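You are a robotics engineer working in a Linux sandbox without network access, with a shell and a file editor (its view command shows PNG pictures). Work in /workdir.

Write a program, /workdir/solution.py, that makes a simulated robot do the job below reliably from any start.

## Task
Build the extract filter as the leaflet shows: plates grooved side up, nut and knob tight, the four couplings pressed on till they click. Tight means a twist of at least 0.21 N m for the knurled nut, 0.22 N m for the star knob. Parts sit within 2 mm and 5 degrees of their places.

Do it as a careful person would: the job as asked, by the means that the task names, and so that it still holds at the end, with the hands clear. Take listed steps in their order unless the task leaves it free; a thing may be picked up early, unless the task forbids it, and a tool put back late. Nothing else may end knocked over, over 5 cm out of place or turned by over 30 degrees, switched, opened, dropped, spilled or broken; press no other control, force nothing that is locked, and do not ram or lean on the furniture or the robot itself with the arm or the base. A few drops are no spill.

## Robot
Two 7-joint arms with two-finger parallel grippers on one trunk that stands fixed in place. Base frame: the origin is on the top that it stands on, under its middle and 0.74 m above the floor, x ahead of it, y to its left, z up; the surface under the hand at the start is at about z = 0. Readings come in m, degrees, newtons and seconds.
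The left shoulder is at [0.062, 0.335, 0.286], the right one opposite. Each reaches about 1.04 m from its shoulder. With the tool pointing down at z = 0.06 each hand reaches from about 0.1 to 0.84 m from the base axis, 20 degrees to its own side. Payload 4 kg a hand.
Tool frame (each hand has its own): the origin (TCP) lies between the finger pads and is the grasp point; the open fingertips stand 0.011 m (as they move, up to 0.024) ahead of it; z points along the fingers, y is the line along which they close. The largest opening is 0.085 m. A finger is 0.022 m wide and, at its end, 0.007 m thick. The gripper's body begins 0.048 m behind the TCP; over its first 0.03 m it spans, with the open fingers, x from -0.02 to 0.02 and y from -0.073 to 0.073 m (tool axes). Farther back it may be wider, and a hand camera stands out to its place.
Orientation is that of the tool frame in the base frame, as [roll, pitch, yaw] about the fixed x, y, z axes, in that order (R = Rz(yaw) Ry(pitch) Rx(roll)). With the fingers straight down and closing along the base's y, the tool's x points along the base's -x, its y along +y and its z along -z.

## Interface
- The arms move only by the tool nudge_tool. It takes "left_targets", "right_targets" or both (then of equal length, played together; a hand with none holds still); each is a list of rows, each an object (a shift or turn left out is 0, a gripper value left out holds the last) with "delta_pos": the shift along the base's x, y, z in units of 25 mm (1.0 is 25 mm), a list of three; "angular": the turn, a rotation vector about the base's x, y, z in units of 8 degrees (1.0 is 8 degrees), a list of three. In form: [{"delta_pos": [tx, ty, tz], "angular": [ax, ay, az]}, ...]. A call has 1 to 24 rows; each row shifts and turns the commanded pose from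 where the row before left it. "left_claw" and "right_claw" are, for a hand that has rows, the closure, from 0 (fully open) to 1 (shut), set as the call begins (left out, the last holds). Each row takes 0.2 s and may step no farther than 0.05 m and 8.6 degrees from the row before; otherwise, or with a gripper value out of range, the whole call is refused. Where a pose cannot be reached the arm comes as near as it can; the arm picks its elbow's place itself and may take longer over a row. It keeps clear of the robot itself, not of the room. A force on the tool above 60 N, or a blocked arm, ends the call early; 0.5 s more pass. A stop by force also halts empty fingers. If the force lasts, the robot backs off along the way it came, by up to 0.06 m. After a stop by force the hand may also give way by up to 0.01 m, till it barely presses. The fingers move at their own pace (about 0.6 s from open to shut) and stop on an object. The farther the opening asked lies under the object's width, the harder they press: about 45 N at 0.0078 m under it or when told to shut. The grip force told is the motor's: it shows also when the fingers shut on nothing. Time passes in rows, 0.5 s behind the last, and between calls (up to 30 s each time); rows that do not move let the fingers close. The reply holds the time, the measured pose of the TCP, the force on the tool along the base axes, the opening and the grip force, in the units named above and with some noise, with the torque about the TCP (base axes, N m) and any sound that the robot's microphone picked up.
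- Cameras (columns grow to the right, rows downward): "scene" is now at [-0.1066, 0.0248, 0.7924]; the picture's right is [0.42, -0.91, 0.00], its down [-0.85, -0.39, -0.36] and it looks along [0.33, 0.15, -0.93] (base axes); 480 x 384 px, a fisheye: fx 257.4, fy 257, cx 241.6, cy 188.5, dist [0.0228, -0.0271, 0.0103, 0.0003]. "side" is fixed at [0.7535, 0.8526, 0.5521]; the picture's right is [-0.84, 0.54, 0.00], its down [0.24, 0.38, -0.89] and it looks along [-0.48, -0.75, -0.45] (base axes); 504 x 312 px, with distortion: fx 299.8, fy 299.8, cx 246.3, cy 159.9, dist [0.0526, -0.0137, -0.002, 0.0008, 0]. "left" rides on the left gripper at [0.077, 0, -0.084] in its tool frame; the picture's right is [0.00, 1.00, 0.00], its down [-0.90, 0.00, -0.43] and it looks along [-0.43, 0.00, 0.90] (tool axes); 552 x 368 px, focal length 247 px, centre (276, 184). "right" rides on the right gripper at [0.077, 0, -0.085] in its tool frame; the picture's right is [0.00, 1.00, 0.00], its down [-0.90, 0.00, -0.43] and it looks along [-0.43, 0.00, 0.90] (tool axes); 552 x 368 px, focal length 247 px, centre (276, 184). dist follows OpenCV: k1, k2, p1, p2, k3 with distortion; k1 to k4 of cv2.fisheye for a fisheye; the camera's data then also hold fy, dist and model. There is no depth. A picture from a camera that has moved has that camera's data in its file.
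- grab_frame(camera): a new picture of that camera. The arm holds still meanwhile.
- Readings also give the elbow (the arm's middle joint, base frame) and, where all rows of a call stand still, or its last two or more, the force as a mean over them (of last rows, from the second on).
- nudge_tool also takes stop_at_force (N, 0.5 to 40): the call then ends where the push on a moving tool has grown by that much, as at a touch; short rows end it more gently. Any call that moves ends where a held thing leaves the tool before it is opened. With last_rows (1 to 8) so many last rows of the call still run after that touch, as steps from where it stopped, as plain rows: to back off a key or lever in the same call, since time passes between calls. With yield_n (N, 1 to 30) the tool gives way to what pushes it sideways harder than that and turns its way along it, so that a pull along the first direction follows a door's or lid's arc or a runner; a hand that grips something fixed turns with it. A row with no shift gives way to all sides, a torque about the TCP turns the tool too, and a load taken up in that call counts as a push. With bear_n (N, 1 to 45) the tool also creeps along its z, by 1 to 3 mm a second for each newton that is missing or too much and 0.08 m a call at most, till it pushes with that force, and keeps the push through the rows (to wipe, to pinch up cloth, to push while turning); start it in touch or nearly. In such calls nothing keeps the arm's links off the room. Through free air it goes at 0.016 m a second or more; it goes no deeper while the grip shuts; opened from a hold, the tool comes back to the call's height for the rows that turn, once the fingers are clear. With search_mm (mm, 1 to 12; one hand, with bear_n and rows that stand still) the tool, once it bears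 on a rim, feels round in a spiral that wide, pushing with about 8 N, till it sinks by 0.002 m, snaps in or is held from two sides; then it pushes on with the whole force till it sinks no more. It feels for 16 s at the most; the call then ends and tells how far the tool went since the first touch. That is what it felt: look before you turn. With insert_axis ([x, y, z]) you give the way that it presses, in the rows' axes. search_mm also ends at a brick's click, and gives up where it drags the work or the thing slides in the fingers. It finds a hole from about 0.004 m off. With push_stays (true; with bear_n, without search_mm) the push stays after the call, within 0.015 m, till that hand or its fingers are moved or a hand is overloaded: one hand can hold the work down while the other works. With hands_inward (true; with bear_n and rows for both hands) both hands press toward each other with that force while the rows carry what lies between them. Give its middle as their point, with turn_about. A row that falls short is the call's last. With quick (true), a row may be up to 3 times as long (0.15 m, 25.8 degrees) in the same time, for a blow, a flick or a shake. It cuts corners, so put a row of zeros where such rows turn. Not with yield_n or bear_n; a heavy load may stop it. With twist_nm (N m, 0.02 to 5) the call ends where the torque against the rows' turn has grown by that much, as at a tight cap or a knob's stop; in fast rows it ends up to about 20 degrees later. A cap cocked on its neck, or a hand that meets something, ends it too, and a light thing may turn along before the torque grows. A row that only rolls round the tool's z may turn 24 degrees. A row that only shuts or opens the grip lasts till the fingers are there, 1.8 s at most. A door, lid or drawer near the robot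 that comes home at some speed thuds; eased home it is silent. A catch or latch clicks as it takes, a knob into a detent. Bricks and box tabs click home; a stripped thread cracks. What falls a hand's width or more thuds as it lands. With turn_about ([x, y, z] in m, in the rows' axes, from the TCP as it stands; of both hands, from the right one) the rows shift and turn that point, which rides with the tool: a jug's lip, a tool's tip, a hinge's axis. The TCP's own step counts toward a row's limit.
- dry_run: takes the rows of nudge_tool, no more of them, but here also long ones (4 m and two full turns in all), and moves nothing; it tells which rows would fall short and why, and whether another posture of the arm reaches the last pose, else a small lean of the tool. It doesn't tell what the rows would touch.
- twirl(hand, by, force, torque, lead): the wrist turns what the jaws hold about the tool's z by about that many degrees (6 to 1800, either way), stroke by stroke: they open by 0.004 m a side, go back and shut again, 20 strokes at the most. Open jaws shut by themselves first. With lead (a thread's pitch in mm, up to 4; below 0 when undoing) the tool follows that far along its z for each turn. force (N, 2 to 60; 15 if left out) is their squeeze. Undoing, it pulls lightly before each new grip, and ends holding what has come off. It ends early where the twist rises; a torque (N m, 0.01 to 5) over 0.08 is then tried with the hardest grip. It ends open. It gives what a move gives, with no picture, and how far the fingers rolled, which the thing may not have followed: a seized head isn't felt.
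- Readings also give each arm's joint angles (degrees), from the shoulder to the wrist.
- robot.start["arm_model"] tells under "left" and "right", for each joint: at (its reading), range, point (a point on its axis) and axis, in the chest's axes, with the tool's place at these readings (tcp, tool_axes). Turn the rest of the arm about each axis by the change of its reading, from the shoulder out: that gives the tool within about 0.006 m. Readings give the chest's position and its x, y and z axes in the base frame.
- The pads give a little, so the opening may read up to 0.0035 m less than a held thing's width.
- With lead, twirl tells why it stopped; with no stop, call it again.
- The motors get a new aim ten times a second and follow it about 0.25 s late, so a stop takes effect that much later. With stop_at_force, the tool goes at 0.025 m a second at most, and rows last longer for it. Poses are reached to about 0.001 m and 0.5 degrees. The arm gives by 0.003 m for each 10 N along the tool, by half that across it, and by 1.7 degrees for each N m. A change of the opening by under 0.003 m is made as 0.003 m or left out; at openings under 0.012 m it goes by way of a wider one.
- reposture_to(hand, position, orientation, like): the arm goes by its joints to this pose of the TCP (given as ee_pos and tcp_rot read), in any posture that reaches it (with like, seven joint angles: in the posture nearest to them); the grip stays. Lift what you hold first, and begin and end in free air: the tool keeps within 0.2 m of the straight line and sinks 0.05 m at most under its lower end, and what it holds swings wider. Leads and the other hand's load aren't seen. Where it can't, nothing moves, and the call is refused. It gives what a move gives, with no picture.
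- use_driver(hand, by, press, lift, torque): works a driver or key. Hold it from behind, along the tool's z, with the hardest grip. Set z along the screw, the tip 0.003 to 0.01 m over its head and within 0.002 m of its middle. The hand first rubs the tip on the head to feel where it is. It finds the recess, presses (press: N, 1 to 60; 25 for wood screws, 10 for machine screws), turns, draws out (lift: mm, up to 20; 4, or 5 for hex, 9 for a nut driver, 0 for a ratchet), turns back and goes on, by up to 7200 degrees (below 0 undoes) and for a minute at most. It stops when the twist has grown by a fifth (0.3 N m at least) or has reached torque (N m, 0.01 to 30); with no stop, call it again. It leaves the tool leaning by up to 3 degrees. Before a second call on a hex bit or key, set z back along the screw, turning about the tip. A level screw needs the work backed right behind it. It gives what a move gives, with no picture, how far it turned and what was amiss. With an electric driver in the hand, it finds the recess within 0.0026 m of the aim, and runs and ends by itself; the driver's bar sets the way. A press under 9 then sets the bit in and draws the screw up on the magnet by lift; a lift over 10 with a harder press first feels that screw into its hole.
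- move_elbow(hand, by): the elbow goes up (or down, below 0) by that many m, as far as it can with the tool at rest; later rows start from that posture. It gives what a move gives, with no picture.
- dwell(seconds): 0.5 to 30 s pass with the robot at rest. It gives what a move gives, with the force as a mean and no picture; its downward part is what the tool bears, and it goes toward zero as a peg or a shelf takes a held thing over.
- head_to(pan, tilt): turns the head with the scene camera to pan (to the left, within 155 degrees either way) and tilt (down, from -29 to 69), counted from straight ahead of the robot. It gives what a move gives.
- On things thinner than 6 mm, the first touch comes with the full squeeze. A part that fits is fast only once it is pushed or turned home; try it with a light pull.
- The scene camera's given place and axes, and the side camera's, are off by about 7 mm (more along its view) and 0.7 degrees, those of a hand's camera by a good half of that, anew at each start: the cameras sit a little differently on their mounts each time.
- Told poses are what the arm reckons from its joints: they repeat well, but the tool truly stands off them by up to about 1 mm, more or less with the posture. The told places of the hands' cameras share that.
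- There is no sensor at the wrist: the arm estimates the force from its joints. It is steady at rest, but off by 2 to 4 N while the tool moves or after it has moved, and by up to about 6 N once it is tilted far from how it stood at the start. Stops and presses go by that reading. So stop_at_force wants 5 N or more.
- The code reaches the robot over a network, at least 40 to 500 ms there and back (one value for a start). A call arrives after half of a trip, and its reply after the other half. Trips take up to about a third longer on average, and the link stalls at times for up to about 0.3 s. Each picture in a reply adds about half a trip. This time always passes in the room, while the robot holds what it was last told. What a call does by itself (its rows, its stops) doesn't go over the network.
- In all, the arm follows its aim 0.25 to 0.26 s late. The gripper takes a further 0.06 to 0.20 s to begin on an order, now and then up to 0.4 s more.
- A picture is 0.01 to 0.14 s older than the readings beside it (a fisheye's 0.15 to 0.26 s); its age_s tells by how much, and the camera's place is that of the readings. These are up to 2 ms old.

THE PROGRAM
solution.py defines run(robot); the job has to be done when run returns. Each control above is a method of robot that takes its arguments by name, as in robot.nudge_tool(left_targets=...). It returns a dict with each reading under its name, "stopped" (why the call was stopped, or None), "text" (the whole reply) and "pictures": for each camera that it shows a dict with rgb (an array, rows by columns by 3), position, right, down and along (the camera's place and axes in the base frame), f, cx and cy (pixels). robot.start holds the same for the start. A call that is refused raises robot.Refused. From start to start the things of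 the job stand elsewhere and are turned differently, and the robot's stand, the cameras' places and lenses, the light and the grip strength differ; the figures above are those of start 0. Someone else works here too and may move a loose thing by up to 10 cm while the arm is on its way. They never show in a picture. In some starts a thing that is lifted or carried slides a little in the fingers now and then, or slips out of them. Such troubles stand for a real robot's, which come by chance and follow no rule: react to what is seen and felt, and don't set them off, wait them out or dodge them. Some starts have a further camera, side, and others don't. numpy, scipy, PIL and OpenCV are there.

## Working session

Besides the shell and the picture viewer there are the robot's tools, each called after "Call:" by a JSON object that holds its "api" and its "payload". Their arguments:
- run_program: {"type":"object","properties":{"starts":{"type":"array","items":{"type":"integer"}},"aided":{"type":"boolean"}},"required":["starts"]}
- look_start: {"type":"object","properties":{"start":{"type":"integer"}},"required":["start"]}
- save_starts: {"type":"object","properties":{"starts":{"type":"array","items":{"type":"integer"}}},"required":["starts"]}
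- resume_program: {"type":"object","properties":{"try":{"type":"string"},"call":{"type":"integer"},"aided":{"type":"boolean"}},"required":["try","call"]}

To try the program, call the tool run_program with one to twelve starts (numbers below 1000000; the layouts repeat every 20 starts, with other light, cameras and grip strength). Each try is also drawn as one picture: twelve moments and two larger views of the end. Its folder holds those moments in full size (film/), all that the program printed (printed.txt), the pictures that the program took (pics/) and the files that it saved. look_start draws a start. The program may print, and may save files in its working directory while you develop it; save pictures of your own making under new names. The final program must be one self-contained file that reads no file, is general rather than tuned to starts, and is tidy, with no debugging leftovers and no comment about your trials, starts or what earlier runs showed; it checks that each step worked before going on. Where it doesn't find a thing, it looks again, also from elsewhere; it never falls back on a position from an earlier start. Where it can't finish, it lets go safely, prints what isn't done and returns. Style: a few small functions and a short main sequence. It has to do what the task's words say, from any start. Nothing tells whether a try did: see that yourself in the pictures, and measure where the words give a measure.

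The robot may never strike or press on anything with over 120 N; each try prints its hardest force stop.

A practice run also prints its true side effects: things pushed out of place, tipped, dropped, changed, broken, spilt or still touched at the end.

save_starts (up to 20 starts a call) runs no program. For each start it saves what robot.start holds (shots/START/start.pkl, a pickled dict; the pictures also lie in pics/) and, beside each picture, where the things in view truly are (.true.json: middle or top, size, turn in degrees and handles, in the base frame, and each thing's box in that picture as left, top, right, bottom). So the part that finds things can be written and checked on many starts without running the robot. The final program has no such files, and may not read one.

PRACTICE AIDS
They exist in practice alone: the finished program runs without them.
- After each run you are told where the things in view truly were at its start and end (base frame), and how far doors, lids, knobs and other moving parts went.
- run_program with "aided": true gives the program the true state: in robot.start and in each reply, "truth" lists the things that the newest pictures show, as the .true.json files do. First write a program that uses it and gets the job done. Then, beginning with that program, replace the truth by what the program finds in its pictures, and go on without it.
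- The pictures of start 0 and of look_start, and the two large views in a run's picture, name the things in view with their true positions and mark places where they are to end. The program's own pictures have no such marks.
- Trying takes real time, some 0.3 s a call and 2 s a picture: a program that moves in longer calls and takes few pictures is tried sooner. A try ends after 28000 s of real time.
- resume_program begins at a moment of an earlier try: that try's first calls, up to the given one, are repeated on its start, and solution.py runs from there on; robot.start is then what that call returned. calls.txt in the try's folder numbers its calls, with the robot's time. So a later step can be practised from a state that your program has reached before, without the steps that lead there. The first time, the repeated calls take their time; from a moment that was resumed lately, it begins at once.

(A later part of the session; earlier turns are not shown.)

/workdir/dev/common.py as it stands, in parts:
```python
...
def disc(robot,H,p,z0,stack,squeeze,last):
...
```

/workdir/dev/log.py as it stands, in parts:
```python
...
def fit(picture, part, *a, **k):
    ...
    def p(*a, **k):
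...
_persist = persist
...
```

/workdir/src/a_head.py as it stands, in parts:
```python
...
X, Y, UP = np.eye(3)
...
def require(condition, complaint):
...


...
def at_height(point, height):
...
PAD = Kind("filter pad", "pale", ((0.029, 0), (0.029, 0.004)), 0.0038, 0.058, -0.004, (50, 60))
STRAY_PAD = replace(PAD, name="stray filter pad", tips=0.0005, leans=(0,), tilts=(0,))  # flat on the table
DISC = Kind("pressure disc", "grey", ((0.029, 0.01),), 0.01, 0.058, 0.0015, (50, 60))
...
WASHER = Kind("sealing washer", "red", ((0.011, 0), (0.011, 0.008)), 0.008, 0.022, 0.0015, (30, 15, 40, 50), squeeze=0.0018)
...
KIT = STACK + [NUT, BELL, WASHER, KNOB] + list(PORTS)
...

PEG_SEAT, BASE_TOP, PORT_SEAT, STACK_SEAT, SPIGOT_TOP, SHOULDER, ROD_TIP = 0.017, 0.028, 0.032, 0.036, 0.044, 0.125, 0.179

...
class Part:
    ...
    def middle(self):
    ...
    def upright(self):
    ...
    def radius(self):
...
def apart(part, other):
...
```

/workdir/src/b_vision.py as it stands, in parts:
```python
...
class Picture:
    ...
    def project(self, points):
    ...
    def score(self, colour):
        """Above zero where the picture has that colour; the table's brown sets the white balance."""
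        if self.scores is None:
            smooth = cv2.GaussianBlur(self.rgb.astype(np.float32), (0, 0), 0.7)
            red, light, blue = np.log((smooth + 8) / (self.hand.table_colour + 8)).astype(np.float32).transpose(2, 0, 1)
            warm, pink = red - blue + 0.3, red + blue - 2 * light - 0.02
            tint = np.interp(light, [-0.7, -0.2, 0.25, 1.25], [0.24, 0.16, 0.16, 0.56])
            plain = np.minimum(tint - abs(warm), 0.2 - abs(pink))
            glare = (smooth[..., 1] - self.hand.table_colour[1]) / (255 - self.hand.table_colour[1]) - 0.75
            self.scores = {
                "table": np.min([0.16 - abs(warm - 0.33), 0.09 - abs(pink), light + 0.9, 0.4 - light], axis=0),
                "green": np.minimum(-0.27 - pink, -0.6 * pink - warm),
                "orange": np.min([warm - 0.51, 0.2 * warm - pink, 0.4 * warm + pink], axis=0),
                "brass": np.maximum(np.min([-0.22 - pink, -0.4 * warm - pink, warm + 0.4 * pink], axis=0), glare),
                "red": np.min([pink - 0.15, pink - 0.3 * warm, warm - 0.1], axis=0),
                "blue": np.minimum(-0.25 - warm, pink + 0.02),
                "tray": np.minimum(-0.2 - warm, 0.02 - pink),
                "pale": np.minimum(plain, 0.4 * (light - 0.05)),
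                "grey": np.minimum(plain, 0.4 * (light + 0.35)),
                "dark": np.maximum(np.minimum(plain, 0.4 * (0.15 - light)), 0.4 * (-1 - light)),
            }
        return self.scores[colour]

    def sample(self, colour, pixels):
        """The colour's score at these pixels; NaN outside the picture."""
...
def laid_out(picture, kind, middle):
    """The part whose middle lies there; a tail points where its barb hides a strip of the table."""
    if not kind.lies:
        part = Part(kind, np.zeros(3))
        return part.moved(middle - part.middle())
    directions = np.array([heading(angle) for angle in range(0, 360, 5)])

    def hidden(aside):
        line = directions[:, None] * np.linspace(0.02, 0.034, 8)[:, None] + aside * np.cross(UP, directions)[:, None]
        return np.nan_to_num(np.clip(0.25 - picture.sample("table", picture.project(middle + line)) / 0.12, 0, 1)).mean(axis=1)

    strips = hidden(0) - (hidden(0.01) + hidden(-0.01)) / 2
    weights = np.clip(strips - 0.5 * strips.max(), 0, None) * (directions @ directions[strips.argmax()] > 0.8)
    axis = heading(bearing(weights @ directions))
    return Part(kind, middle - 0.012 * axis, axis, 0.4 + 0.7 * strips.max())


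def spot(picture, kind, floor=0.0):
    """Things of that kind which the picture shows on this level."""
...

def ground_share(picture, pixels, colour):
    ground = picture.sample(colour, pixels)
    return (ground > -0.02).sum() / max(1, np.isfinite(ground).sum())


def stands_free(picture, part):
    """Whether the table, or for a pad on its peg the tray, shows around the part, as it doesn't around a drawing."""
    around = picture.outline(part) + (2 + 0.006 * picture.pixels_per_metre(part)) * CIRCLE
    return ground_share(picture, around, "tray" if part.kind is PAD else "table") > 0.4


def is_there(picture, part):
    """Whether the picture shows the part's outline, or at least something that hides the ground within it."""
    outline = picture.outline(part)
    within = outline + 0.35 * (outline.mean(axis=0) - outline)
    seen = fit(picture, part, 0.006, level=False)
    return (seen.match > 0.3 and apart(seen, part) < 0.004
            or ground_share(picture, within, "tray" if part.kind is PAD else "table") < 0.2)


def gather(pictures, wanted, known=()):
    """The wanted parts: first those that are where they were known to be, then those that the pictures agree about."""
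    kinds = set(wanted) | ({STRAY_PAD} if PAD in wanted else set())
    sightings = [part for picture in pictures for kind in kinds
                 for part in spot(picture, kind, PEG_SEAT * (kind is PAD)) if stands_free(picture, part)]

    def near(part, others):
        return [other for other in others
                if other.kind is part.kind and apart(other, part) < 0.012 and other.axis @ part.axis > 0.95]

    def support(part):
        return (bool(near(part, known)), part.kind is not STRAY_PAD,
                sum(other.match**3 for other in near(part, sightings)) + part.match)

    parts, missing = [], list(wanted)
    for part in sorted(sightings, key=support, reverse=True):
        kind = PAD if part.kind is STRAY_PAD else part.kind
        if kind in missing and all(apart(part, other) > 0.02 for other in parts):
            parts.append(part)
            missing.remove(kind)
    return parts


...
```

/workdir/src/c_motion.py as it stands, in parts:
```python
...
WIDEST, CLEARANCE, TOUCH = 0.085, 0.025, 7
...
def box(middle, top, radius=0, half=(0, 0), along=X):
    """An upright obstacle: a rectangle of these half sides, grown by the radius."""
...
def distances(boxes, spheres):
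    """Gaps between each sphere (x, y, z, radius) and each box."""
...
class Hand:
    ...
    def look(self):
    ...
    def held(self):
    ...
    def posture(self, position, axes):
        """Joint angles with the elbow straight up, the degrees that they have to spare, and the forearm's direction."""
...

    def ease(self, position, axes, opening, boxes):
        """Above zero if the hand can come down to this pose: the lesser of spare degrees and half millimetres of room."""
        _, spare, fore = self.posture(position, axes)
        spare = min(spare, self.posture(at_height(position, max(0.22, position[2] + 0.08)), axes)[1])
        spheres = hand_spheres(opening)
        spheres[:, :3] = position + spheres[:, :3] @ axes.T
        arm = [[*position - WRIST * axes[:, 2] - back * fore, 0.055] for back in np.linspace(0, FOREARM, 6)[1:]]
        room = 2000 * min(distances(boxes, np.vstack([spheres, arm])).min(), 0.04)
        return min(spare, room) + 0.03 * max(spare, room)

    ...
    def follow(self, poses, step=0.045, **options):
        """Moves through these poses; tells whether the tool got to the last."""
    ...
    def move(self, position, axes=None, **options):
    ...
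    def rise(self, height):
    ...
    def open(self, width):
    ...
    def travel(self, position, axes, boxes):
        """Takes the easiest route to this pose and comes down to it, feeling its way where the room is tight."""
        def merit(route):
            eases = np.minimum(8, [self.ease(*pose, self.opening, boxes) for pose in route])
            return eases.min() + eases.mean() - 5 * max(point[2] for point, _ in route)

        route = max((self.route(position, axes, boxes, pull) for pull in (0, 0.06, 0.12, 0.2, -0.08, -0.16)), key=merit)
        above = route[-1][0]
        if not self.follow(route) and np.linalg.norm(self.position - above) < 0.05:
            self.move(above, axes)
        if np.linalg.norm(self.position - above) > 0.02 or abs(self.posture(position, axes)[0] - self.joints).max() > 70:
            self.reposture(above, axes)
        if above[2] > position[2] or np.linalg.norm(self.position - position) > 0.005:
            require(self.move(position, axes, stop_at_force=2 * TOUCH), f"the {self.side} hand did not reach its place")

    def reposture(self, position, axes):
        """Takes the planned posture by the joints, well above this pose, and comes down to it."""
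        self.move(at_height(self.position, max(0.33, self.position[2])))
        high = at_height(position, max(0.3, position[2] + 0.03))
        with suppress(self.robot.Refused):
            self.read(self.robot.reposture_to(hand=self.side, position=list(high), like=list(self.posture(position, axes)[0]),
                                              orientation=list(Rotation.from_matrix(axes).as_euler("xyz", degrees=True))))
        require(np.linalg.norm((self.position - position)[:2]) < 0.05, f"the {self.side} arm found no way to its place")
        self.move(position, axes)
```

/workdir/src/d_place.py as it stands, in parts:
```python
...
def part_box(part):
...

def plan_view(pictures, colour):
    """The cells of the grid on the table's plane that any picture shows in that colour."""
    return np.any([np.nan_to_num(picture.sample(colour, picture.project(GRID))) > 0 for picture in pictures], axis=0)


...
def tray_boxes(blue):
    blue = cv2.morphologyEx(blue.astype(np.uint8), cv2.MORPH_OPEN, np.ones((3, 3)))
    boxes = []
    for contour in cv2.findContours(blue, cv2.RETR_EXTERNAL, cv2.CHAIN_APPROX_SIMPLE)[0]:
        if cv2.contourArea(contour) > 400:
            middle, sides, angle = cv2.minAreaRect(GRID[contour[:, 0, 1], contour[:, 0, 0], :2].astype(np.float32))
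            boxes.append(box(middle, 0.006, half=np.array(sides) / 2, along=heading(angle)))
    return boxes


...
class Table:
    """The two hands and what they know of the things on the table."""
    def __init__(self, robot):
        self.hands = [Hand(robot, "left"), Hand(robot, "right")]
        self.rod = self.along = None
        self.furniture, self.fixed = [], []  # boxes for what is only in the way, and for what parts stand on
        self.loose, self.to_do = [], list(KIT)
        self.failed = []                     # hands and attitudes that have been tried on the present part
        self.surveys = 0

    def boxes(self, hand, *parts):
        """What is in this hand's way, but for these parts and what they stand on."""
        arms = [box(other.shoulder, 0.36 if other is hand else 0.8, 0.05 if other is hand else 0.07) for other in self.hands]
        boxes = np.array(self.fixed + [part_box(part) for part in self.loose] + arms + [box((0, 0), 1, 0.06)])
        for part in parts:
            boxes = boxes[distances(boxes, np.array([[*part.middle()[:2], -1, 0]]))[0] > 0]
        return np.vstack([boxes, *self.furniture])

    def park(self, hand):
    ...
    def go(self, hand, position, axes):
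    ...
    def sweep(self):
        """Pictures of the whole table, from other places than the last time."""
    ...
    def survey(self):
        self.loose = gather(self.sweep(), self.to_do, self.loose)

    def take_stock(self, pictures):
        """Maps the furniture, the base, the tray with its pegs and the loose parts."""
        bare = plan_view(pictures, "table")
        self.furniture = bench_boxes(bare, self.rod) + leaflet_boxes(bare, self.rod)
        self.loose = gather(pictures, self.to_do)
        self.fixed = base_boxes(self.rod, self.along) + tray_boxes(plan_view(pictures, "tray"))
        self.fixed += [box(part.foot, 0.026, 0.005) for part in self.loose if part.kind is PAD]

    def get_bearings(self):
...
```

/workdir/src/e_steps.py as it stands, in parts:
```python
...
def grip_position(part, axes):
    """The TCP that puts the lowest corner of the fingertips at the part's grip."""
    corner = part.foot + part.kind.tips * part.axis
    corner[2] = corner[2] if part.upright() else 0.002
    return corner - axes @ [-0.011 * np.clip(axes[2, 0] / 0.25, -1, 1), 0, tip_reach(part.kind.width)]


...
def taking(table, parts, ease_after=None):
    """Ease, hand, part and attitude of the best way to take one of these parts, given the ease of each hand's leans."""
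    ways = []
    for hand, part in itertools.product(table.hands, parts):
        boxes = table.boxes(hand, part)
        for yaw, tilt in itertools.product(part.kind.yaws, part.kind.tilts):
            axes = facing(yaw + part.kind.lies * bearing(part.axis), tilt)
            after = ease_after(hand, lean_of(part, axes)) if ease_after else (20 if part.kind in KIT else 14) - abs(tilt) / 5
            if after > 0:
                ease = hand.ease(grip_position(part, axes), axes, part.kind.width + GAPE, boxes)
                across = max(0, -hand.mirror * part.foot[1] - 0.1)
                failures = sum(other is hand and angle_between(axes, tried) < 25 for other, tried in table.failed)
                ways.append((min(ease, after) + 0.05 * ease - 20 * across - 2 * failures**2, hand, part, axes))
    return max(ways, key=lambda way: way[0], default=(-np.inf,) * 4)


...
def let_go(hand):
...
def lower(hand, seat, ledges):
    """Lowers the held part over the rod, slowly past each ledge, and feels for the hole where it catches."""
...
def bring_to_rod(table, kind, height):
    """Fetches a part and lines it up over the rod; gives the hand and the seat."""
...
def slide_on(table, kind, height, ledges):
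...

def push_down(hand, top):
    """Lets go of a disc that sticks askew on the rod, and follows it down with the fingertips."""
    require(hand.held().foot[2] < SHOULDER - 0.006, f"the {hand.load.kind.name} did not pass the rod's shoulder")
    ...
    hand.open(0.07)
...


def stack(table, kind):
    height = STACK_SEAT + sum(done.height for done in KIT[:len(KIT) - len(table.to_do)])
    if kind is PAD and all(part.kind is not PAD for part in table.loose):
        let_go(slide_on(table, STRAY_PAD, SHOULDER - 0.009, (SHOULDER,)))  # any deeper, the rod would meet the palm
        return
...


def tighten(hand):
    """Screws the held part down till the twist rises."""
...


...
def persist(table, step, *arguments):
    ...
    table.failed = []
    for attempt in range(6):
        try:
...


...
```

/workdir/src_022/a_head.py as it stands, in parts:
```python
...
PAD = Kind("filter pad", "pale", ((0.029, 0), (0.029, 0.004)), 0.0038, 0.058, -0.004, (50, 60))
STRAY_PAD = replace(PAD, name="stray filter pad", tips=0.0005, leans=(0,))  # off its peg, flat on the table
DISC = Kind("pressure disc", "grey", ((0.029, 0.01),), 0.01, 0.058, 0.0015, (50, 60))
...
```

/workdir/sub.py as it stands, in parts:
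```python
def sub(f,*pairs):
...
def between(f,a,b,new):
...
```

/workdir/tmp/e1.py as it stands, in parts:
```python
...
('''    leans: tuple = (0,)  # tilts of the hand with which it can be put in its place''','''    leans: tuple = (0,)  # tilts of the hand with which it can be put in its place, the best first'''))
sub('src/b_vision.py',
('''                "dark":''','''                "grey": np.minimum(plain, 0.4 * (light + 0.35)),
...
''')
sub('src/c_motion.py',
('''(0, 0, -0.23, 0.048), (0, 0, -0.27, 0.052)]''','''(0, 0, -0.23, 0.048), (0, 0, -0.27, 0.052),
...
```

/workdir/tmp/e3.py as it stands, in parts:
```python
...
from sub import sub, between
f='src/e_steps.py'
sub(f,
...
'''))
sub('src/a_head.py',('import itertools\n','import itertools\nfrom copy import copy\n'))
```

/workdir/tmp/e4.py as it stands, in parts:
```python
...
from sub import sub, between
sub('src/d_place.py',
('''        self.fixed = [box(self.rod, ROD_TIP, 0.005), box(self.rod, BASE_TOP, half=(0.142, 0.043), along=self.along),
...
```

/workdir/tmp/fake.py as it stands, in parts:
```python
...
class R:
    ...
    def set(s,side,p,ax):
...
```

```bash
cd /workdir && python3 - <<'E'
from sub import *
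A,B,C,D,E='src/a_head.py','src/b_vision.py','src/c_motion.py','src/d_place.py','src/e_steps.py'
sub(A,("PEG_SEAT, BASE_TOP, PORT_SEAT, STACK_SEAT, SPIGOT_TOP, SHOULDER, ROD_TIP = 0.017, 0.028, 0.032, 0.036, 0.044, 0.125, 0.179",
 "TRAY_TOP, PEG_SEAT, PEG_TOP = 0.0055, 0.017, 0.026\nBASE_TOP, PORT_SEAT, STACK_SEAT, SPIGOT_TOP, SHOULDER, ROD_TIP = 0.028, 0.032, 0.036, 0.044, 0.125, 0.179"),
 ("  # flat on the table","  # off its peg"))
sub(B,("""            }
        return self.scores[colour]""","""            }
            self.scores["ground"] = np.maximum(self.scores["table"], self.scores["tray"])
        return self.scores[colour]"""),
 ('picture.sample("table", picture.project(middle + line))','picture.sample("ground", picture.project(middle + line))'),
 ("hides a strip of the table","hides a strip of the ground"),
 ("""def ground_share(picture, pixels, colour):
    ground = picture.sample(colour, pixels)
""","""def ground_share(picture, pixels, part):
    \"\"\"The share of these pixels that show the table or the tray; for a pad on its peg, only the tray.\"\"\"
    ground = picture.sample("tray" if part.kind is PAD else "ground", pixels)
"""),
 ("Whether the table, or for a pad on its peg the tray, shows around","Whether the ground shows around"),
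 ('around, "tray" if part.kind is PAD else "table")','around, part)'),
 ("""    return (seen.match > 0.3 and apart(seen, part) < 0.004
            or ground_share(picture, within, "tray" if part.kind is PAD else "table") < 0.2)""","""    return seen.match > 0.3 and apart(seen, part) < 0.004 or ground_share(picture, within, part) < 0.2"""),
 ("def gather(pictures, wanted, known=()):","def gather(pictures, wanted, known=(), pegs=()):"),
 ("""    kinds = set(wanted) | ({STRAY_PAD} if PAD in wanted else set())
    sightings = [part for picture in pictures for kind in kinds
                 for part in spot(picture, kind, PEG_SEAT * (kind is PAD)) if stands_free(picture, part)]

""",""),
 ("""    parts, missing = [], list(wanted)
""","""    kinds = dict.fromkeys(wanted + [STRAY_PAD] * (PAD in wanted))
    sightings = [part for picture in pictures for kind in kinds for part in spot(picture, kind, PEG_SEAT * (kind is PAD))
                 if stands_free(picture, part) and (kind is not PAD or not pegs or near(part, pegs))]
    parts, missing = [], list(wanted)
"""),
 ("all(apart(part, other) > 0.02 for other in parts)","all(apart(part, other) > 0.7 * (part.radius() + other.radius()) for other in parts)"))
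sub(C,("""        _, spare, fore = self.posture(position, axes)
        spare = min(spare, self.posture(at_height(position, max(0.22, position[2] + 0.08)), axes)[1])
""","""        heights = np.linspace(position[2], max(0.22, position[2] + 0.08), 3)
        joints, spares, (fore, *_) = zip(*(self.posture(at_height(position, height), axes) for height in heights))
        spare = min(*spares, 90 - np.ptp(joints, axis=0).max())
"""),
 ("""    def ease(self""","""    def in_posture(self):
        return abs(self.posture(self.position, self.axes)[0] - self.joints)[:6].max() < 75

    def ease(self"""),
 ("        if not self.follow(route) and np","        if self.in_posture() and not self.follow(route) and np"),
 ("abs(self.posture(position, axes)[0] - self.joints).max() > 70:","not self.in_posture():"),
 ("        require(np.linalg.norm((self.position - position)[:2]) < 0.05, f","        require(np.linalg.norm((self.position - position)[:2]) < 0.05 and self.in_posture(),\n                f"),
 ("like=list(self.posture(position, axes)[0])","like=list(self.posture(high, axes)[0])"))
sub(D,("box(middle, 0.006, half","box(middle, TRAY_TOP, half"),
 ("        self.loose, self.to_do = [], list(KIT)\n","        self.loose, self.pegs, self.to_do = [], [], list(KIT)\n"),
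 ("        self.loose = gather(self.sweep(), self.to_do, self.loose)\n","""        self.loose = gather(self.sweep(), self.to_do, self.loose, self.pegs)
        for part in self.loose:
            below = [obstacle[-1] for obstacle in self.fixed if covers(obstacle, part)]
            part.foot[2] += TRAY_TOP * (TRAY_TOP in below and part.kind is not PAD)
"""),
 ("""        self.fixed += [box(part.foot, 0.026, 0.005) for part in self.loose if part.kind is PAD]
""","""        self.pegs = [part for part in self.loose if part.kind is PAD]
        self.fixed += [box(peg.foot, PEG_TOP, 0.011) for peg in self.pegs]
"""),
 ("""    def boxes(self, hand, *parts):
        \"\"\"What is in this hand's way, but for these parts and what they stand on.\"\"\"""","""    def boxes(self, hand, part=None):
        \"\"\"What is in this hand's way, but for the part and what it stands on.\"\"\""""),
 ("""        boxes = np.array(self.fixed + [part_box(part) for part in self.loose] + arms + [box((0, 0), 1, 0.06)])
        for part in parts:
            boxes = boxes[distances(boxes, np.array([[*part.middle()[:2], -1, 0]]))[0] > 0]
        return np.vstack([boxes, *self.furniture])
""","""        things = np.array(self.fixed + [part_box(other) for other in self.loose] + [box((0, 0), 1, 0.06)] + arms)
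        return np.vstack([things[~beneath(things, part)] if part else things, *self.furniture])
"""),
 ("""            below = [obstacle[-1] for obstacle in self.fixed if covers(obstacle, part)]
            part.foot[2] += TRAY_TOP * (TRAY_TOP in below and part.kind is not PAD)
""","""            if part.kind is not PAD and TRAY_TOP in np.array(self.fixed)[beneath(self.fixed, part), -1]:
                part.foot[2] += TRAY_TOP
"""),
 ("def plan_view(","""def beneath(boxes, part):
    return distances(boxes, np.array([[*part.middle()[:2], -1, 0]]))[0] < 0


def plan_view("""))
sub(E,("    corner[2] = corner[2] if part.upright() else 0.002\n","    corner[2] -= 0 if part.upright() else part.radius() - 0.002\n"),
 ("2 * failures**2","5 * failures"),("for attempt in range(6):","for attempt in range(8):"))
between(E,"def push_down(","def tighten(",'''def push_down(hand, disc):
    """Follows a disc down the rod with the fingertips, till they feel it in its seat."""
    hand.load = None
    hand.open(0.07)
    hand.rise(0.025)
    hand.open(0.04)
    position = grip_position(replace(disc, kind=replace(disc.kind, width=0.04, tips=disc.kind.height)), hand.axes)
    hand.move(position + 0.005 * UP, stop_at_force=TOUCH)
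    hand.move(position - 0.008 * UP, step=0.001, stop_at_force=TOUCH)
    seated = abs(hand.position[2] - position[2]) < 0.0028
    hand.move(at_height(hand.position, ROD_TIP))
    require(seated, f"the {disc.kind.name} is not in its seat")


def stack(table, kind):
    height = STACK_SEAT + sum(done.height for done in KIT[:len(KIT) - len(table.to_do)])
    if kind is PAD and all(part.kind is not PAD for part in table.loose):
        let_go(slide_on(table, STRAY_PAD, SHOULDER - 0.009, (SHOULDER,)))  # any deeper, the rod would meet the palm
        return
    hand, seat = bring_to_rod(table, kind, height + 0.001)
    with suppress(Setback):  # a disc that leaves the fingers now stays on the rod
        if lower(hand, seat, (SHOULDER,)):
            let_go(hand)
            return
    require(not hand.load or hand.held().foot[2] < SHOULDER - 0.006, f"the {kind.name} did not pass the rod's shoulder")
    push_down(hand, Part(kind, at_height(seat, height)))


''')
sub(E,("""def stack(table, kind):
    height = STACK_SEAT + sum(done.height for done in KIT[:len(KIT) - len(table.to_do)])
""","""def stack(table, kind):
    height = STACK_SEAT + sum(done.height for done in KIT[:len(KIT) - len(table.to_do)])
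    table.fixed.append(box(table.rod, height, kind.width / 2))
"""))
E
cat > dev/washer.py <<'E'


def _main(robot):
    table = Table(robot)
    _persist(table, Table.get_bearings)
    part = [p for p in table.loose if p.kind is WASHER][0]
    grid = [(t, g, two) for t in (30, 0) for g, two in ((.012, 0), (.018, 0), (.012, 1))]
    out = open('washer.txt', 'w')
    for tilt in (30, 0, 15):
        _, hand, _, axes = taking(table, [replace(part, kind=replace(WASHER, tilts=(tilt,)))], lambda h, l: 20)
        hand.open(0.04); table.go(hand, grip_position(part, axes) + 0.07 * UP, axes)
        for rep in range(3):
            for gape, two, dz in ((.012, 0, 0), (.018, 0, 0), (.012, 1, 0), (.012, 0, -.0012), (.012, 0, .0012)):
                hand.open(0.04); hand.move(grip_position(part, axes) + 0.03 * UP, axes); hand.open(0.022 + gape)
                seen = fit(hand.look(), part, 0.008)
                if seen.match < .45: print('LOST', file=out, flush=True); return
                part = seen; p = grip_position(part, axes) + dz * UP
                hand.move(p, axes, stop_at_force=TOUCH); e = (hand.position - p) * 1000; t0 = hand.reply['time_s']
                if two: hand.open(0.025)
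                hand.open(0.0202); s = '%.1f/%.0f' % (hand.opening * 1000, hand.reply[hand.side + '_finger_force']); st = hand.reply['stopped']; dt = hand.reply['time_s'] - t0
                side = ((part.foot - hand.position) @ hand.axes[:, 1]) * 1000
                hand.rise(.015); s += ' %.1f/%.0f' % (hand.opening * 1000, hand.reply[hand.side + '_finger_force'])
                hand.move(p + .001 * UP, stop_at_force=TOUCH)
                print(tilt, gape, two, dz, 'ez %.1f side %.1f dt %.1f' % (e[2], side, dt), s, 'STOP' if st else '', file=out, flush=True)
        hand.open(0.04); hand.rise(.08)
_run = _main
E
cat build.sh; cat dev/log.py dev/washer.py > tmp/both.py; ./build.sh dev/log.py; OMP_NUM_THREADS=1 python3 tmp/fake.py 30 2>&1 | tail -3 | cut -c1-200; OMP_NUM_THREADS=1 python3 tmp/t3.py | awk '/pad|plate|bell|washer|knob|tail/' | cut -c1-150;  ./build.sh tmp/both.py
```

```text
#!/bin/bash
# build.sh [dev tails...]
cat src/*.py "$@" > solution.py && python3 -c "import ast;ast.parse(open('solution.py').read())" && python3 -m pyflakes solution.py 2>/dev/null; wc -l solution.py
1109 solution.py
30 ok 401 calls 0 log errors
0  star knob:1.00,0.62[0.32 0.24] drain cap:1.00,0.62[0.57 0.32]
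1  filter pad: pressure disc:1.00,1.00[0.29 0.27] knurled nut:1.00,0.88[0.4  0.53] drain cap:1.00,0.69[0.56 0.19]
6  filter pad: pressure disc:1.00,1.00[0.25 0.26] knurled nut:1.00,0.92[0.46 0.43] gauge:1.00,0.52[ 0.47 -0.59] drain cap:1.00,0.62[ 0.34 -0.09]
8  drain cap:1.00,0.96[ 0.58 -0.6 ] stray filter pad:0.58[ 0.46 -0.62]
31  filter pad: pressure disc:1.00,1.00[ 0.3 -0.2] knurled nut:1.00,0.85[0.36 0.54] gauge:1.00,0.59[ 0.17 -0.56] drain cap:1.00,0.79[ 0.58 -0.6 ] stra
33  filter pad: pressure disc:1.00,1.00[ 0.18 -0.15] knurled nut:1.00,0.77[-0.04  0.56]
37  filter pad: pressure disc:1.00,1.00[ 0.17 -0.49] knurled nut:1.00,0.88[0.3  0.42]
38  knurled nut:1.00,0.83[0.5  0.44] drain cap:1.00,0.79[ 0.53 -0.55] stray filter pad:0.52[ 0.13 -0.57]
39  gauge:1.00,0.71[ 0.42 -0.57] stray filter pad:0.71[ 0.47 -0.62]
1135 solution.py
```

```bash
cd /workdir; ls; cat build.sh; wc -l src/*.py; cat src/a_head.py
```

```text
build.sh
crop.py
dev
geo.py
lg.sh
lib0.py
log.txt
mont.py
old
pics
runs
sh.sh
shots
slip.py
solution.py
src
src_021
src_022
start0
sub.py
tmp
#!/bin/bash
# build.sh [dev tails...]
cat src/*.py "$@" > solution.py && python3 -c "import ast;ast.parse(open('solution.py').read())" && python3 -m pyflakes solution.py 2>/dev/null; wc -l solution.py
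  134 src/a_head.py
  189 src/b_vision.py
  214 src/c_motion.py
  188 src/d_place.py
  324 src/e_steps.py
 1049 total
"""Builds the extract filter: stacks plates and pads, closes the bell and presses on the couplings.

Lengths are in metres and angles in degrees.
"""
import itertools
from contextlib import suppress
from copy import copy
from dataclasses import dataclass, field, replace

import cv2
import numpy as np
from scipy.ndimage import map_coordinates, maximum_filter1d
from scipy.optimize import least_squares
from scipy.spatial.transform import Rotation

X, Y, UP = np.eye(3)
CIRCLE = np.array([[np.cos(a), np.sin(a)] for a in np.linspace(0, 2 * np.pi, 48, endpoint=False)])


class Setback(Exception):
    """A step did not work."""


def require(condition, complaint):
    if not condition:
        raise Setback(complaint)


def heading(angle):
    return np.array([np.cos(np.radians(angle)), np.sin(np.radians(angle)), 0])


def bearing(direction):
    return np.degrees(np.arctan2(direction[1], direction[0]))


def at_height(point, height):
    return np.array([point[0], point[1], height])


def turn(axes, angles):
    return Rotation.from_euler(axes, angles, degrees=True).as_matrix()


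def facing(yaw, tilt):
    """Tool axes of a hand that points down; tilt > 0 leans it to the yaw's side, camera uppermost."""
    return turn("ZY", [yaw, tilt + 180])


def angle_between(axes, other):
    return np.degrees(Rotation.from_matrix(axes @ other.T).magnitude())


# ---------------------------------------------------------------- the kit

@dataclass(frozen=True)
class Kind:
    name: str
    colour: str
    circles: tuple       # (radius, height) of the circles whose outline shows that colour
    height: float = 0
    width: float = 0     # across the grip
    tips: float = 0      # how far above its foot the fingertips take it
    leans: tuple = (0,)  # tilts of the hand with which it can be put in its place, the best first
    tilts: tuple = (0, 15, -15, 30, -30, -35, 40, -40, 50, 55, 60)  # those with which it can be taken
    yaws: tuple = tuple(range(-180, 180, 10))                       # likewise, from its axis if it lies
    lies: bool = False
    squeeze: float = 0.01


GREEN = Kind("green plate", "green", ((0.029, 0), (0.029, 0.01)), 0.01, 0.058, 0.0015, (50, 60))
ORANGE = replace(GREEN, name="orange plate", colour="orange")
PAD = Kind("filter pad", "pale", ((0.029, 0), (0.029, 0.004)), 0.0038, 0.058, -0.004, (50, 60))
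STRAY_PAD = replace(PAD, name="stray filter pad", tips=0.0005, leans=(0,), tilts=(0,))  # off its peg
DISC = Kind("pressure disc", "grey", ((0.029, 0.01),), 0.01, 0.058, 0.0015, (50, 60))
NUT = Kind("knurled nut", "brass", ((0.016, 0), (0.016, 0.014)), 0.014, 0.032, 0.002)
BELL = Kind("bell", "dark", ((0.0365, 0.1075), (0.0365, 0.116)), 0.135, 0.028, 0.121, (15, 0, 30))
WASHER = Kind("sealing washer", "red", ((0.011, 0), (0.011, 0.008)), 0.008, 0.022, 0.0015, (30, 15, 40, 50), squeeze=0.0018)
KNOB = Kind("star knob", "dark", ((0.01, 0), (0.0183, 0.0145), (0.018, 0.022)), 0.025, 0.037, 0.004)
GAUGE = Kind("gauge", "pale", ((0.0218, 0.041),), 0.043, 0.044, 0.028, (15, 30, -15, 40))
CAP = Kind("drain cap", "dark", ((0.0107, 0), (0.0107, 0.0225)), 0.024, 0.022, 0.008, (15, 30, -15, 40))
RED_TAIL = Kind("red tail", "red", ((0.011, 0), (0.011, 0.024)), 0.048, 0.022, 0.017, (50, 55, 60, -30, -35, -40),
                yaws=(0, 180), lies=True)
BLUE_TAIL = replace(RED_TAIL, name="blue tail", colour="blue")
BY_BARB = {"width": 0.009, "tips": 0.038, "tilts": (0,)}  # other grips on a tail, good only for moving it
BY_ENDS = {"width": 0.048, "tips": 0.024, "tilts": (0, 30, -30, 40, -40, 50, -50), "yaws": (90, -90)}
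FINGERTIPS = Kind("shut fingertips", "dark", ((0, 0),))

STACK = [GREEN, PAD, ORANGE, PAD, GREEN, PAD, ORANGE, PAD, GREEN, PAD, DISC]
PORTS = {GAUGE: 0.075, CAP: -0.075, RED_TAIL: 0.125, BLUE_TAIL: -0.125}  # along the base, from the rod
KIT = STACK + [NUT, BELL, WASHER, KNOB] + list(PORTS)
KINDS = {kind.name: kind for kind in KIT + [STRAY_PAD]}

SEAL = Kind("seal of the base", "red", ((0.038, 0.028),))
IN_MARK = Kind("red mark of the base", "red", ((0.011, 0.028), (0.011, 0.031)))
OUT_MARK = replace(IN_MARK, name="blue mark of the base", colour="blue")
MARKS = {SEAL: 0, IN_MARK: PORTS[RED_TAIL], OUT_MARK: PORTS[BLUE_TAIL]}

TRAY_TOP, PEG_SEAT, PEG_TOP = 0.0055, 0.017, 0.026
BASE_TOP, PORT_SEAT, STACK_SEAT, SPIGOT_TOP, SHOULDER, ROD_TIP = 0.028, 0.032, 0.036, 0.044, 0.125, 0.179


@dataclass(eq=False)
class Part:
    kind: Kind
    foot: np.ndarray  # middle of the face that goes downward on the filter
    axis: np.ndarray = field(default_factory=UP.copy)
    match: float = 0  # how well the picture showed it

    def points(self):
        across = np.linalg.svd(self.axis[None])[2][1:]
        return np.vstack([self.foot + height * self.axis + radius * CIRCLE @ across
                          for radius, height in self.kind.circles])

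    def middle(self):
        return self.foot + self.axis * np.mean([height for _, height in self.kind.circles])

    def upright(self):
        return self.axis[2] > 0.7

    def radius(self):
        return max(radius for radius, _ in self.kind.circles)

    def moved(self, shift):
        return replace(self, foot=self.foot + shift)

    def turned(self, axes):
        return replace(self, foot=axes @ self.foot, axis=axes @ self.axis)


def apart(part, other):
    return np.linalg.norm(part.middle()[:2] - other.middle()[:2])
```

```bash
cd /workdir; cat src/b_vision.py
```

```text
# ---------------------------------------------------------------- seeing

class Picture:
    """A picture of a hand's camera."""

    def __init__(self, shot, hand):
        self.hand, self.rgb, self.scores = hand, shot["rgb"], None
        self.focal, self.centre = shot["f"], np.array([shot["cx"], shot["cy"]])
        self.told_position = np.array(shot["position"])
        self.told_axes = Rotation.from_matrix(np.array([shot["right"], shot["down"], shot["along"]]).T).as_matrix()

    def pose(self):
        mount = self.hand.mount
        return (self.told_position + self.told_axes @ mount[:3],
                self.told_axes @ Rotation.from_rotvec(mount[3:]).as_matrix())

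    def project(self, points):
        position, axes = self.pose()
        local = (points - position) @ axes
        return local[..., :2] / np.maximum(local[..., 2:], 1e-3) * self.focal + self.centre

    def locate(self, pixel, height):
        position, axes = self.pose()
        ray = axes @ np.append(pixel - self.centre, self.focal)
        return position + ray * (height - position[2]) / ray[2]

    def score(self, colour):
        """Above zero where the picture has that colour; the table's brown sets the white balance."""
        if self.scores is None:
            smooth = cv2.GaussianBlur(self.rgb.astype(np.float32), (0, 0), 0.7)
            red, light, blue = np.log((smooth + 8) / (self.hand.table_colour + 8)).astype(np.float32).transpose(2, 0, 1)
            warm, pink = red - blue + 0.3, red + blue - 2 * light - 0.02
            tint = np.interp(light, [-0.7, -0.2, 0.25, 1.25], [0.24, 0.16, 0.16, 0.56])
            plain = np.minimum(tint - abs(warm), 0.2 - abs(pink))
            glare = (smooth[..., 1] - self.hand.table_colour[1]) / (255 - self.hand.table_colour[1]) - 0.75
            self.scores = {
                "table": np.min([0.16 - abs(warm - 0.33), 0.09 - abs(pink), light + 0.9, 0.4 - light], axis=0),
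                "green": np.minimum(-0.27 - pink, -0.6 * pink - warm),
                "orange": np.min([warm - 0.51, 0.2 * warm - pink, 0.4 * warm + pink], axis=0),
                "brass": np.maximum(np.min([-0.22 - pink, -0.4 * warm - pink, warm + 0.4 * pink], axis=0), glare),
                "red": np.min([pink - 0.15, pink - 0.3 * warm, warm - 0.1], axis=0),
                "blue": np.minimum(-0.25 - warm, pink + 0.02),
                "tray": np.minimum(-0.2 - warm, 0.02 - pink),
                "pale": np.minimum(plain, 0.4 * (light - 0.05)),
                "grey": np.minimum(plain, 0.4 * (light + 0.35)),
                "dark": np.maximum(np.minimum(plain, 0.4 * (0.15 - light)), 0.4 * (-1 - light)),
            }
            self.scores["ground"] = np.maximum(self.scores["table"], self.scores["tray"])
        return self.scores[colour]

    def sample(self, colour, pixels):
        """The colour's score at these pixels; NaN outside the picture."""
        return map_coordinates(self.score(colour), [pixels[..., 1], pixels[..., 0]], order=1, cval=np.nan)

    def outline(self, part):
        """The part's outermost pixel in each direction."""
        pixels = self.project(part.points())
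        return pixels[(pixels @ CIRCLE.T).argmax(axis=0)]

    def edges(self, part, reach):
        """Where the part's colour ends nearest to its outline, as extents in each direction; NaN where it doesn't."""
        outline, steps = self.outline(part), np.arange(-reach, reach + 0.1, 0.5)
        scores = self.sample(part.kind.colour, outline[:, None] + steps[:, None] * CIRCLE[:, None])
        inner, outer = scores[:, :-1], scores[:, 1:]
        ends = (inner > 0) & (outer <= 0)
        offsets = np.where(ends, steps[:-1] + 0.5 * inner / np.where(ends, inner - outer, 1), np.inf)
        nearest = offsets[np.arange(len(CIRCLE)), abs(offsets).argmin(axis=1)]
        return np.where(np.isfinite(nearest), (outline * CIRCLE).sum(axis=1) + nearest, np.nan)

    def misfit(self, part, edges):
        return (self.outline(part) * CIRCLE).sum(axis=1) - edges

    def pixels_per_metre(self, part):
        return self.focal / np.linalg.norm(part.middle() - self.pose()[0])


def fit(picture, part, reach=0.004, level=True):
    """Slides the part's outline onto the picture's edges, on its level or else across the line of sight."""
    scale = picture.pixels_per_metre(part)
    slides = np.linalg.svd([UP if level else part.middle() - picture.pose()[0]])[2][1:] / scale
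    for pixels in (max(3, reach * scale), 3):
        edges = picture.edges(part, pixels)
        found = np.isfinite(edges)
        if found.sum() < 10:
            return replace(part, match=0)
        *slide, swell = least_squares(lambda p: picture.misfit(part.moved(p[:2] @ slides), edges)[found] + p[2],
                                      np.zeros(3), loss="soft_l1", f_scale=0.3, xtol=1e-3, ftol=1e-3).x
        part = part.moved(slide @ slides)
    agreeing = abs(picture.misfit(part, edges) + np.clip(swell, -0.7, 0.7)) < 0.6 + 0.0012 * scale
    in_picture = np.isfinite(picture.sample(part.kind.colour, picture.outline(part) + 2 * CIRCLE))
    return replace(part, match=agreeing.sum() / max(in_picture.sum(), agreeing.sum(), 30))


def laid_out(picture, kind, middle):
    """The part whose middle lies there; a tail points where its barb hides a strip of the ground."""
    if not kind.lies:
        part = Part(kind, np.zeros(3))
        return part.moved(middle - part.middle())
    directions = np.array([heading(angle) for angle in range(0, 360, 5)])

    def hidden(aside):
        line = directions[:, None] * np.linspace(0.02, 0.034, 8)[:, None] + aside * np.cross(UP, directions)[:, None]
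        return np.nan_to_num(np.clip(0.25 - picture.sample("ground", picture.project(middle + line)) / 0.12, 0, 1)).mean(axis=1)

    strips = hidden(0) - (hidden(0.01) + hidden(-0.01)) / 2
    weights = np.clip(strips - 0.5 * strips.max(), 0, None) * (directions @ directions[strips.argmax()] > 0.8)
    axis = heading(bearing(weights @ directions))
    return Part(kind, middle - 0.012 * axis, axis, 0.4 + 0.7 * strips.max())


def spot(picture, kind, floor=0.0):
    """Things of that kind which the picture shows on this level."""
    mask = (picture.score(kind.colour) > 0).astype(np.uint8)
    height = floor + (kind.width / 2 if kind.lies else Part(kind, np.zeros(3)).middle()[2])
    cores = cv2.morphologyEx(mask, cv2.MORPH_OPEN, cv2.getStructuringElement(cv2.MORPH_ELLIPSE, (7, 7)))
    parts = []
    for contour in sum((cv2.findContours(blobs, cv2.RETR_EXTERNAL, cv2.CHAIN_APPROX_SIMPLE)[0] for blobs in (mask, cores)), ()):
        blob = cv2.moments(cv2.convexHull(contour))
        if blob["m00"] < 25:
            continue
        middle = picture.locate(np.array([blob["m10"], blob["m01"]]) / blob["m00"], height)
        if np.linalg.norm(middle - picture.pose()[0]) > 0.75:
            continue
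        part = laid_out(picture, kind, middle)
        if 0.4 < blob["m00"] / (1 + cv2.contourArea(picture.outline(part).astype(np.float32))) < 1.8:
            part = fit(picture, part)
            if kind.lies:
                laid = laid_out(picture, kind, part.middle())
                part = replace(laid, match=min(laid.match, fit(picture, laid).match))
            if part.match > 0.5 and all(apart(part, other) > 0.005 for other in parts):
                parts.append(part)
    return parts


def ground_share(picture, pixels, part):
    """The share of these pixels that show the table or the tray; for a pad on its peg, only the tray."""
    ground = picture.sample("tray" if part.kind is PAD else "ground", pixels)
    return (ground > -0.02).sum() / max(1, np.isfinite(ground).sum())


def stands_free(picture, part):
    """Whether the ground shows around the part, as it doesn't around a drawing."""
    around = picture.outline(part) + (2 + 0.006 * picture.pixels_per_metre(part)) * CIRCLE
    return ground_share(picture, around, part) > 0.4


def is_there(picture, part):
    """Whether the picture shows the part's outline, or at least something that hides the ground within it."""
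    outline = picture.outline(part)
    within = outline + 0.35 * (outline.mean(axis=0) - outline)
    seen = fit(picture, part, 0.006, level=False)
    return seen.match > 0.3 and apart(seen, part) < 0.004 or ground_share(picture, within, part) < 0.2


def gather(pictures, wanted, known=(), pegs=()):
    """The wanted parts: first those that are where they were known to be, then those that the pictures agree about."""
    def near(part, others):
        return [other for other in others
                if other.kind is part.kind and apart(other, part) < 0.012 and other.axis @ part.axis > 0.95]

    def support(part):
        return (bool(near(part, known)), part.kind is not STRAY_PAD,
                sum(other.match**3 for other in near(part, sightings)) + part.match)

    kinds = dict.fromkeys(wanted + [STRAY_PAD] * (PAD in wanted))
    sightings = [part for picture in pictures for kind in kinds for part in spot(picture, kind, PEG_SEAT * (kind is PAD))
                 if stands_free(picture, part) and (kind is not PAD or not pegs or near(part, pegs))]
    parts, missing = [], list(wanted)
    for part in sorted(sightings, key=support, reverse=True):
        kind = PAD if part.kind is STRAY_PAD else part.kind
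        if kind in missing and all(apart(part, other) > 0.7 * (part.radius() + other.radius()) for other in parts):
            parts.append(part)
            missing.remove(kind)
    return parts


def table_colour(pictures):
    """The median colour of the ground in front of the robot."""
    ground = np.array([[x, y, 0] for x in np.arange(0, 0.45, 0.01) for y in np.arange(-0.4, 0.5, 0.01)])
    colours = []
    for picture in pictures:
        columns, rows = picture.project(ground).astype(int).T
        seen = (columns >= 0) & (columns < picture.rgb.shape[1]) & (rows >= 0) & (rows < picture.centre[1])
        colours.append(picture.rgb[rows[seen], columns[seen]])
    return np.median(np.vstack(colours), axis=0)
```

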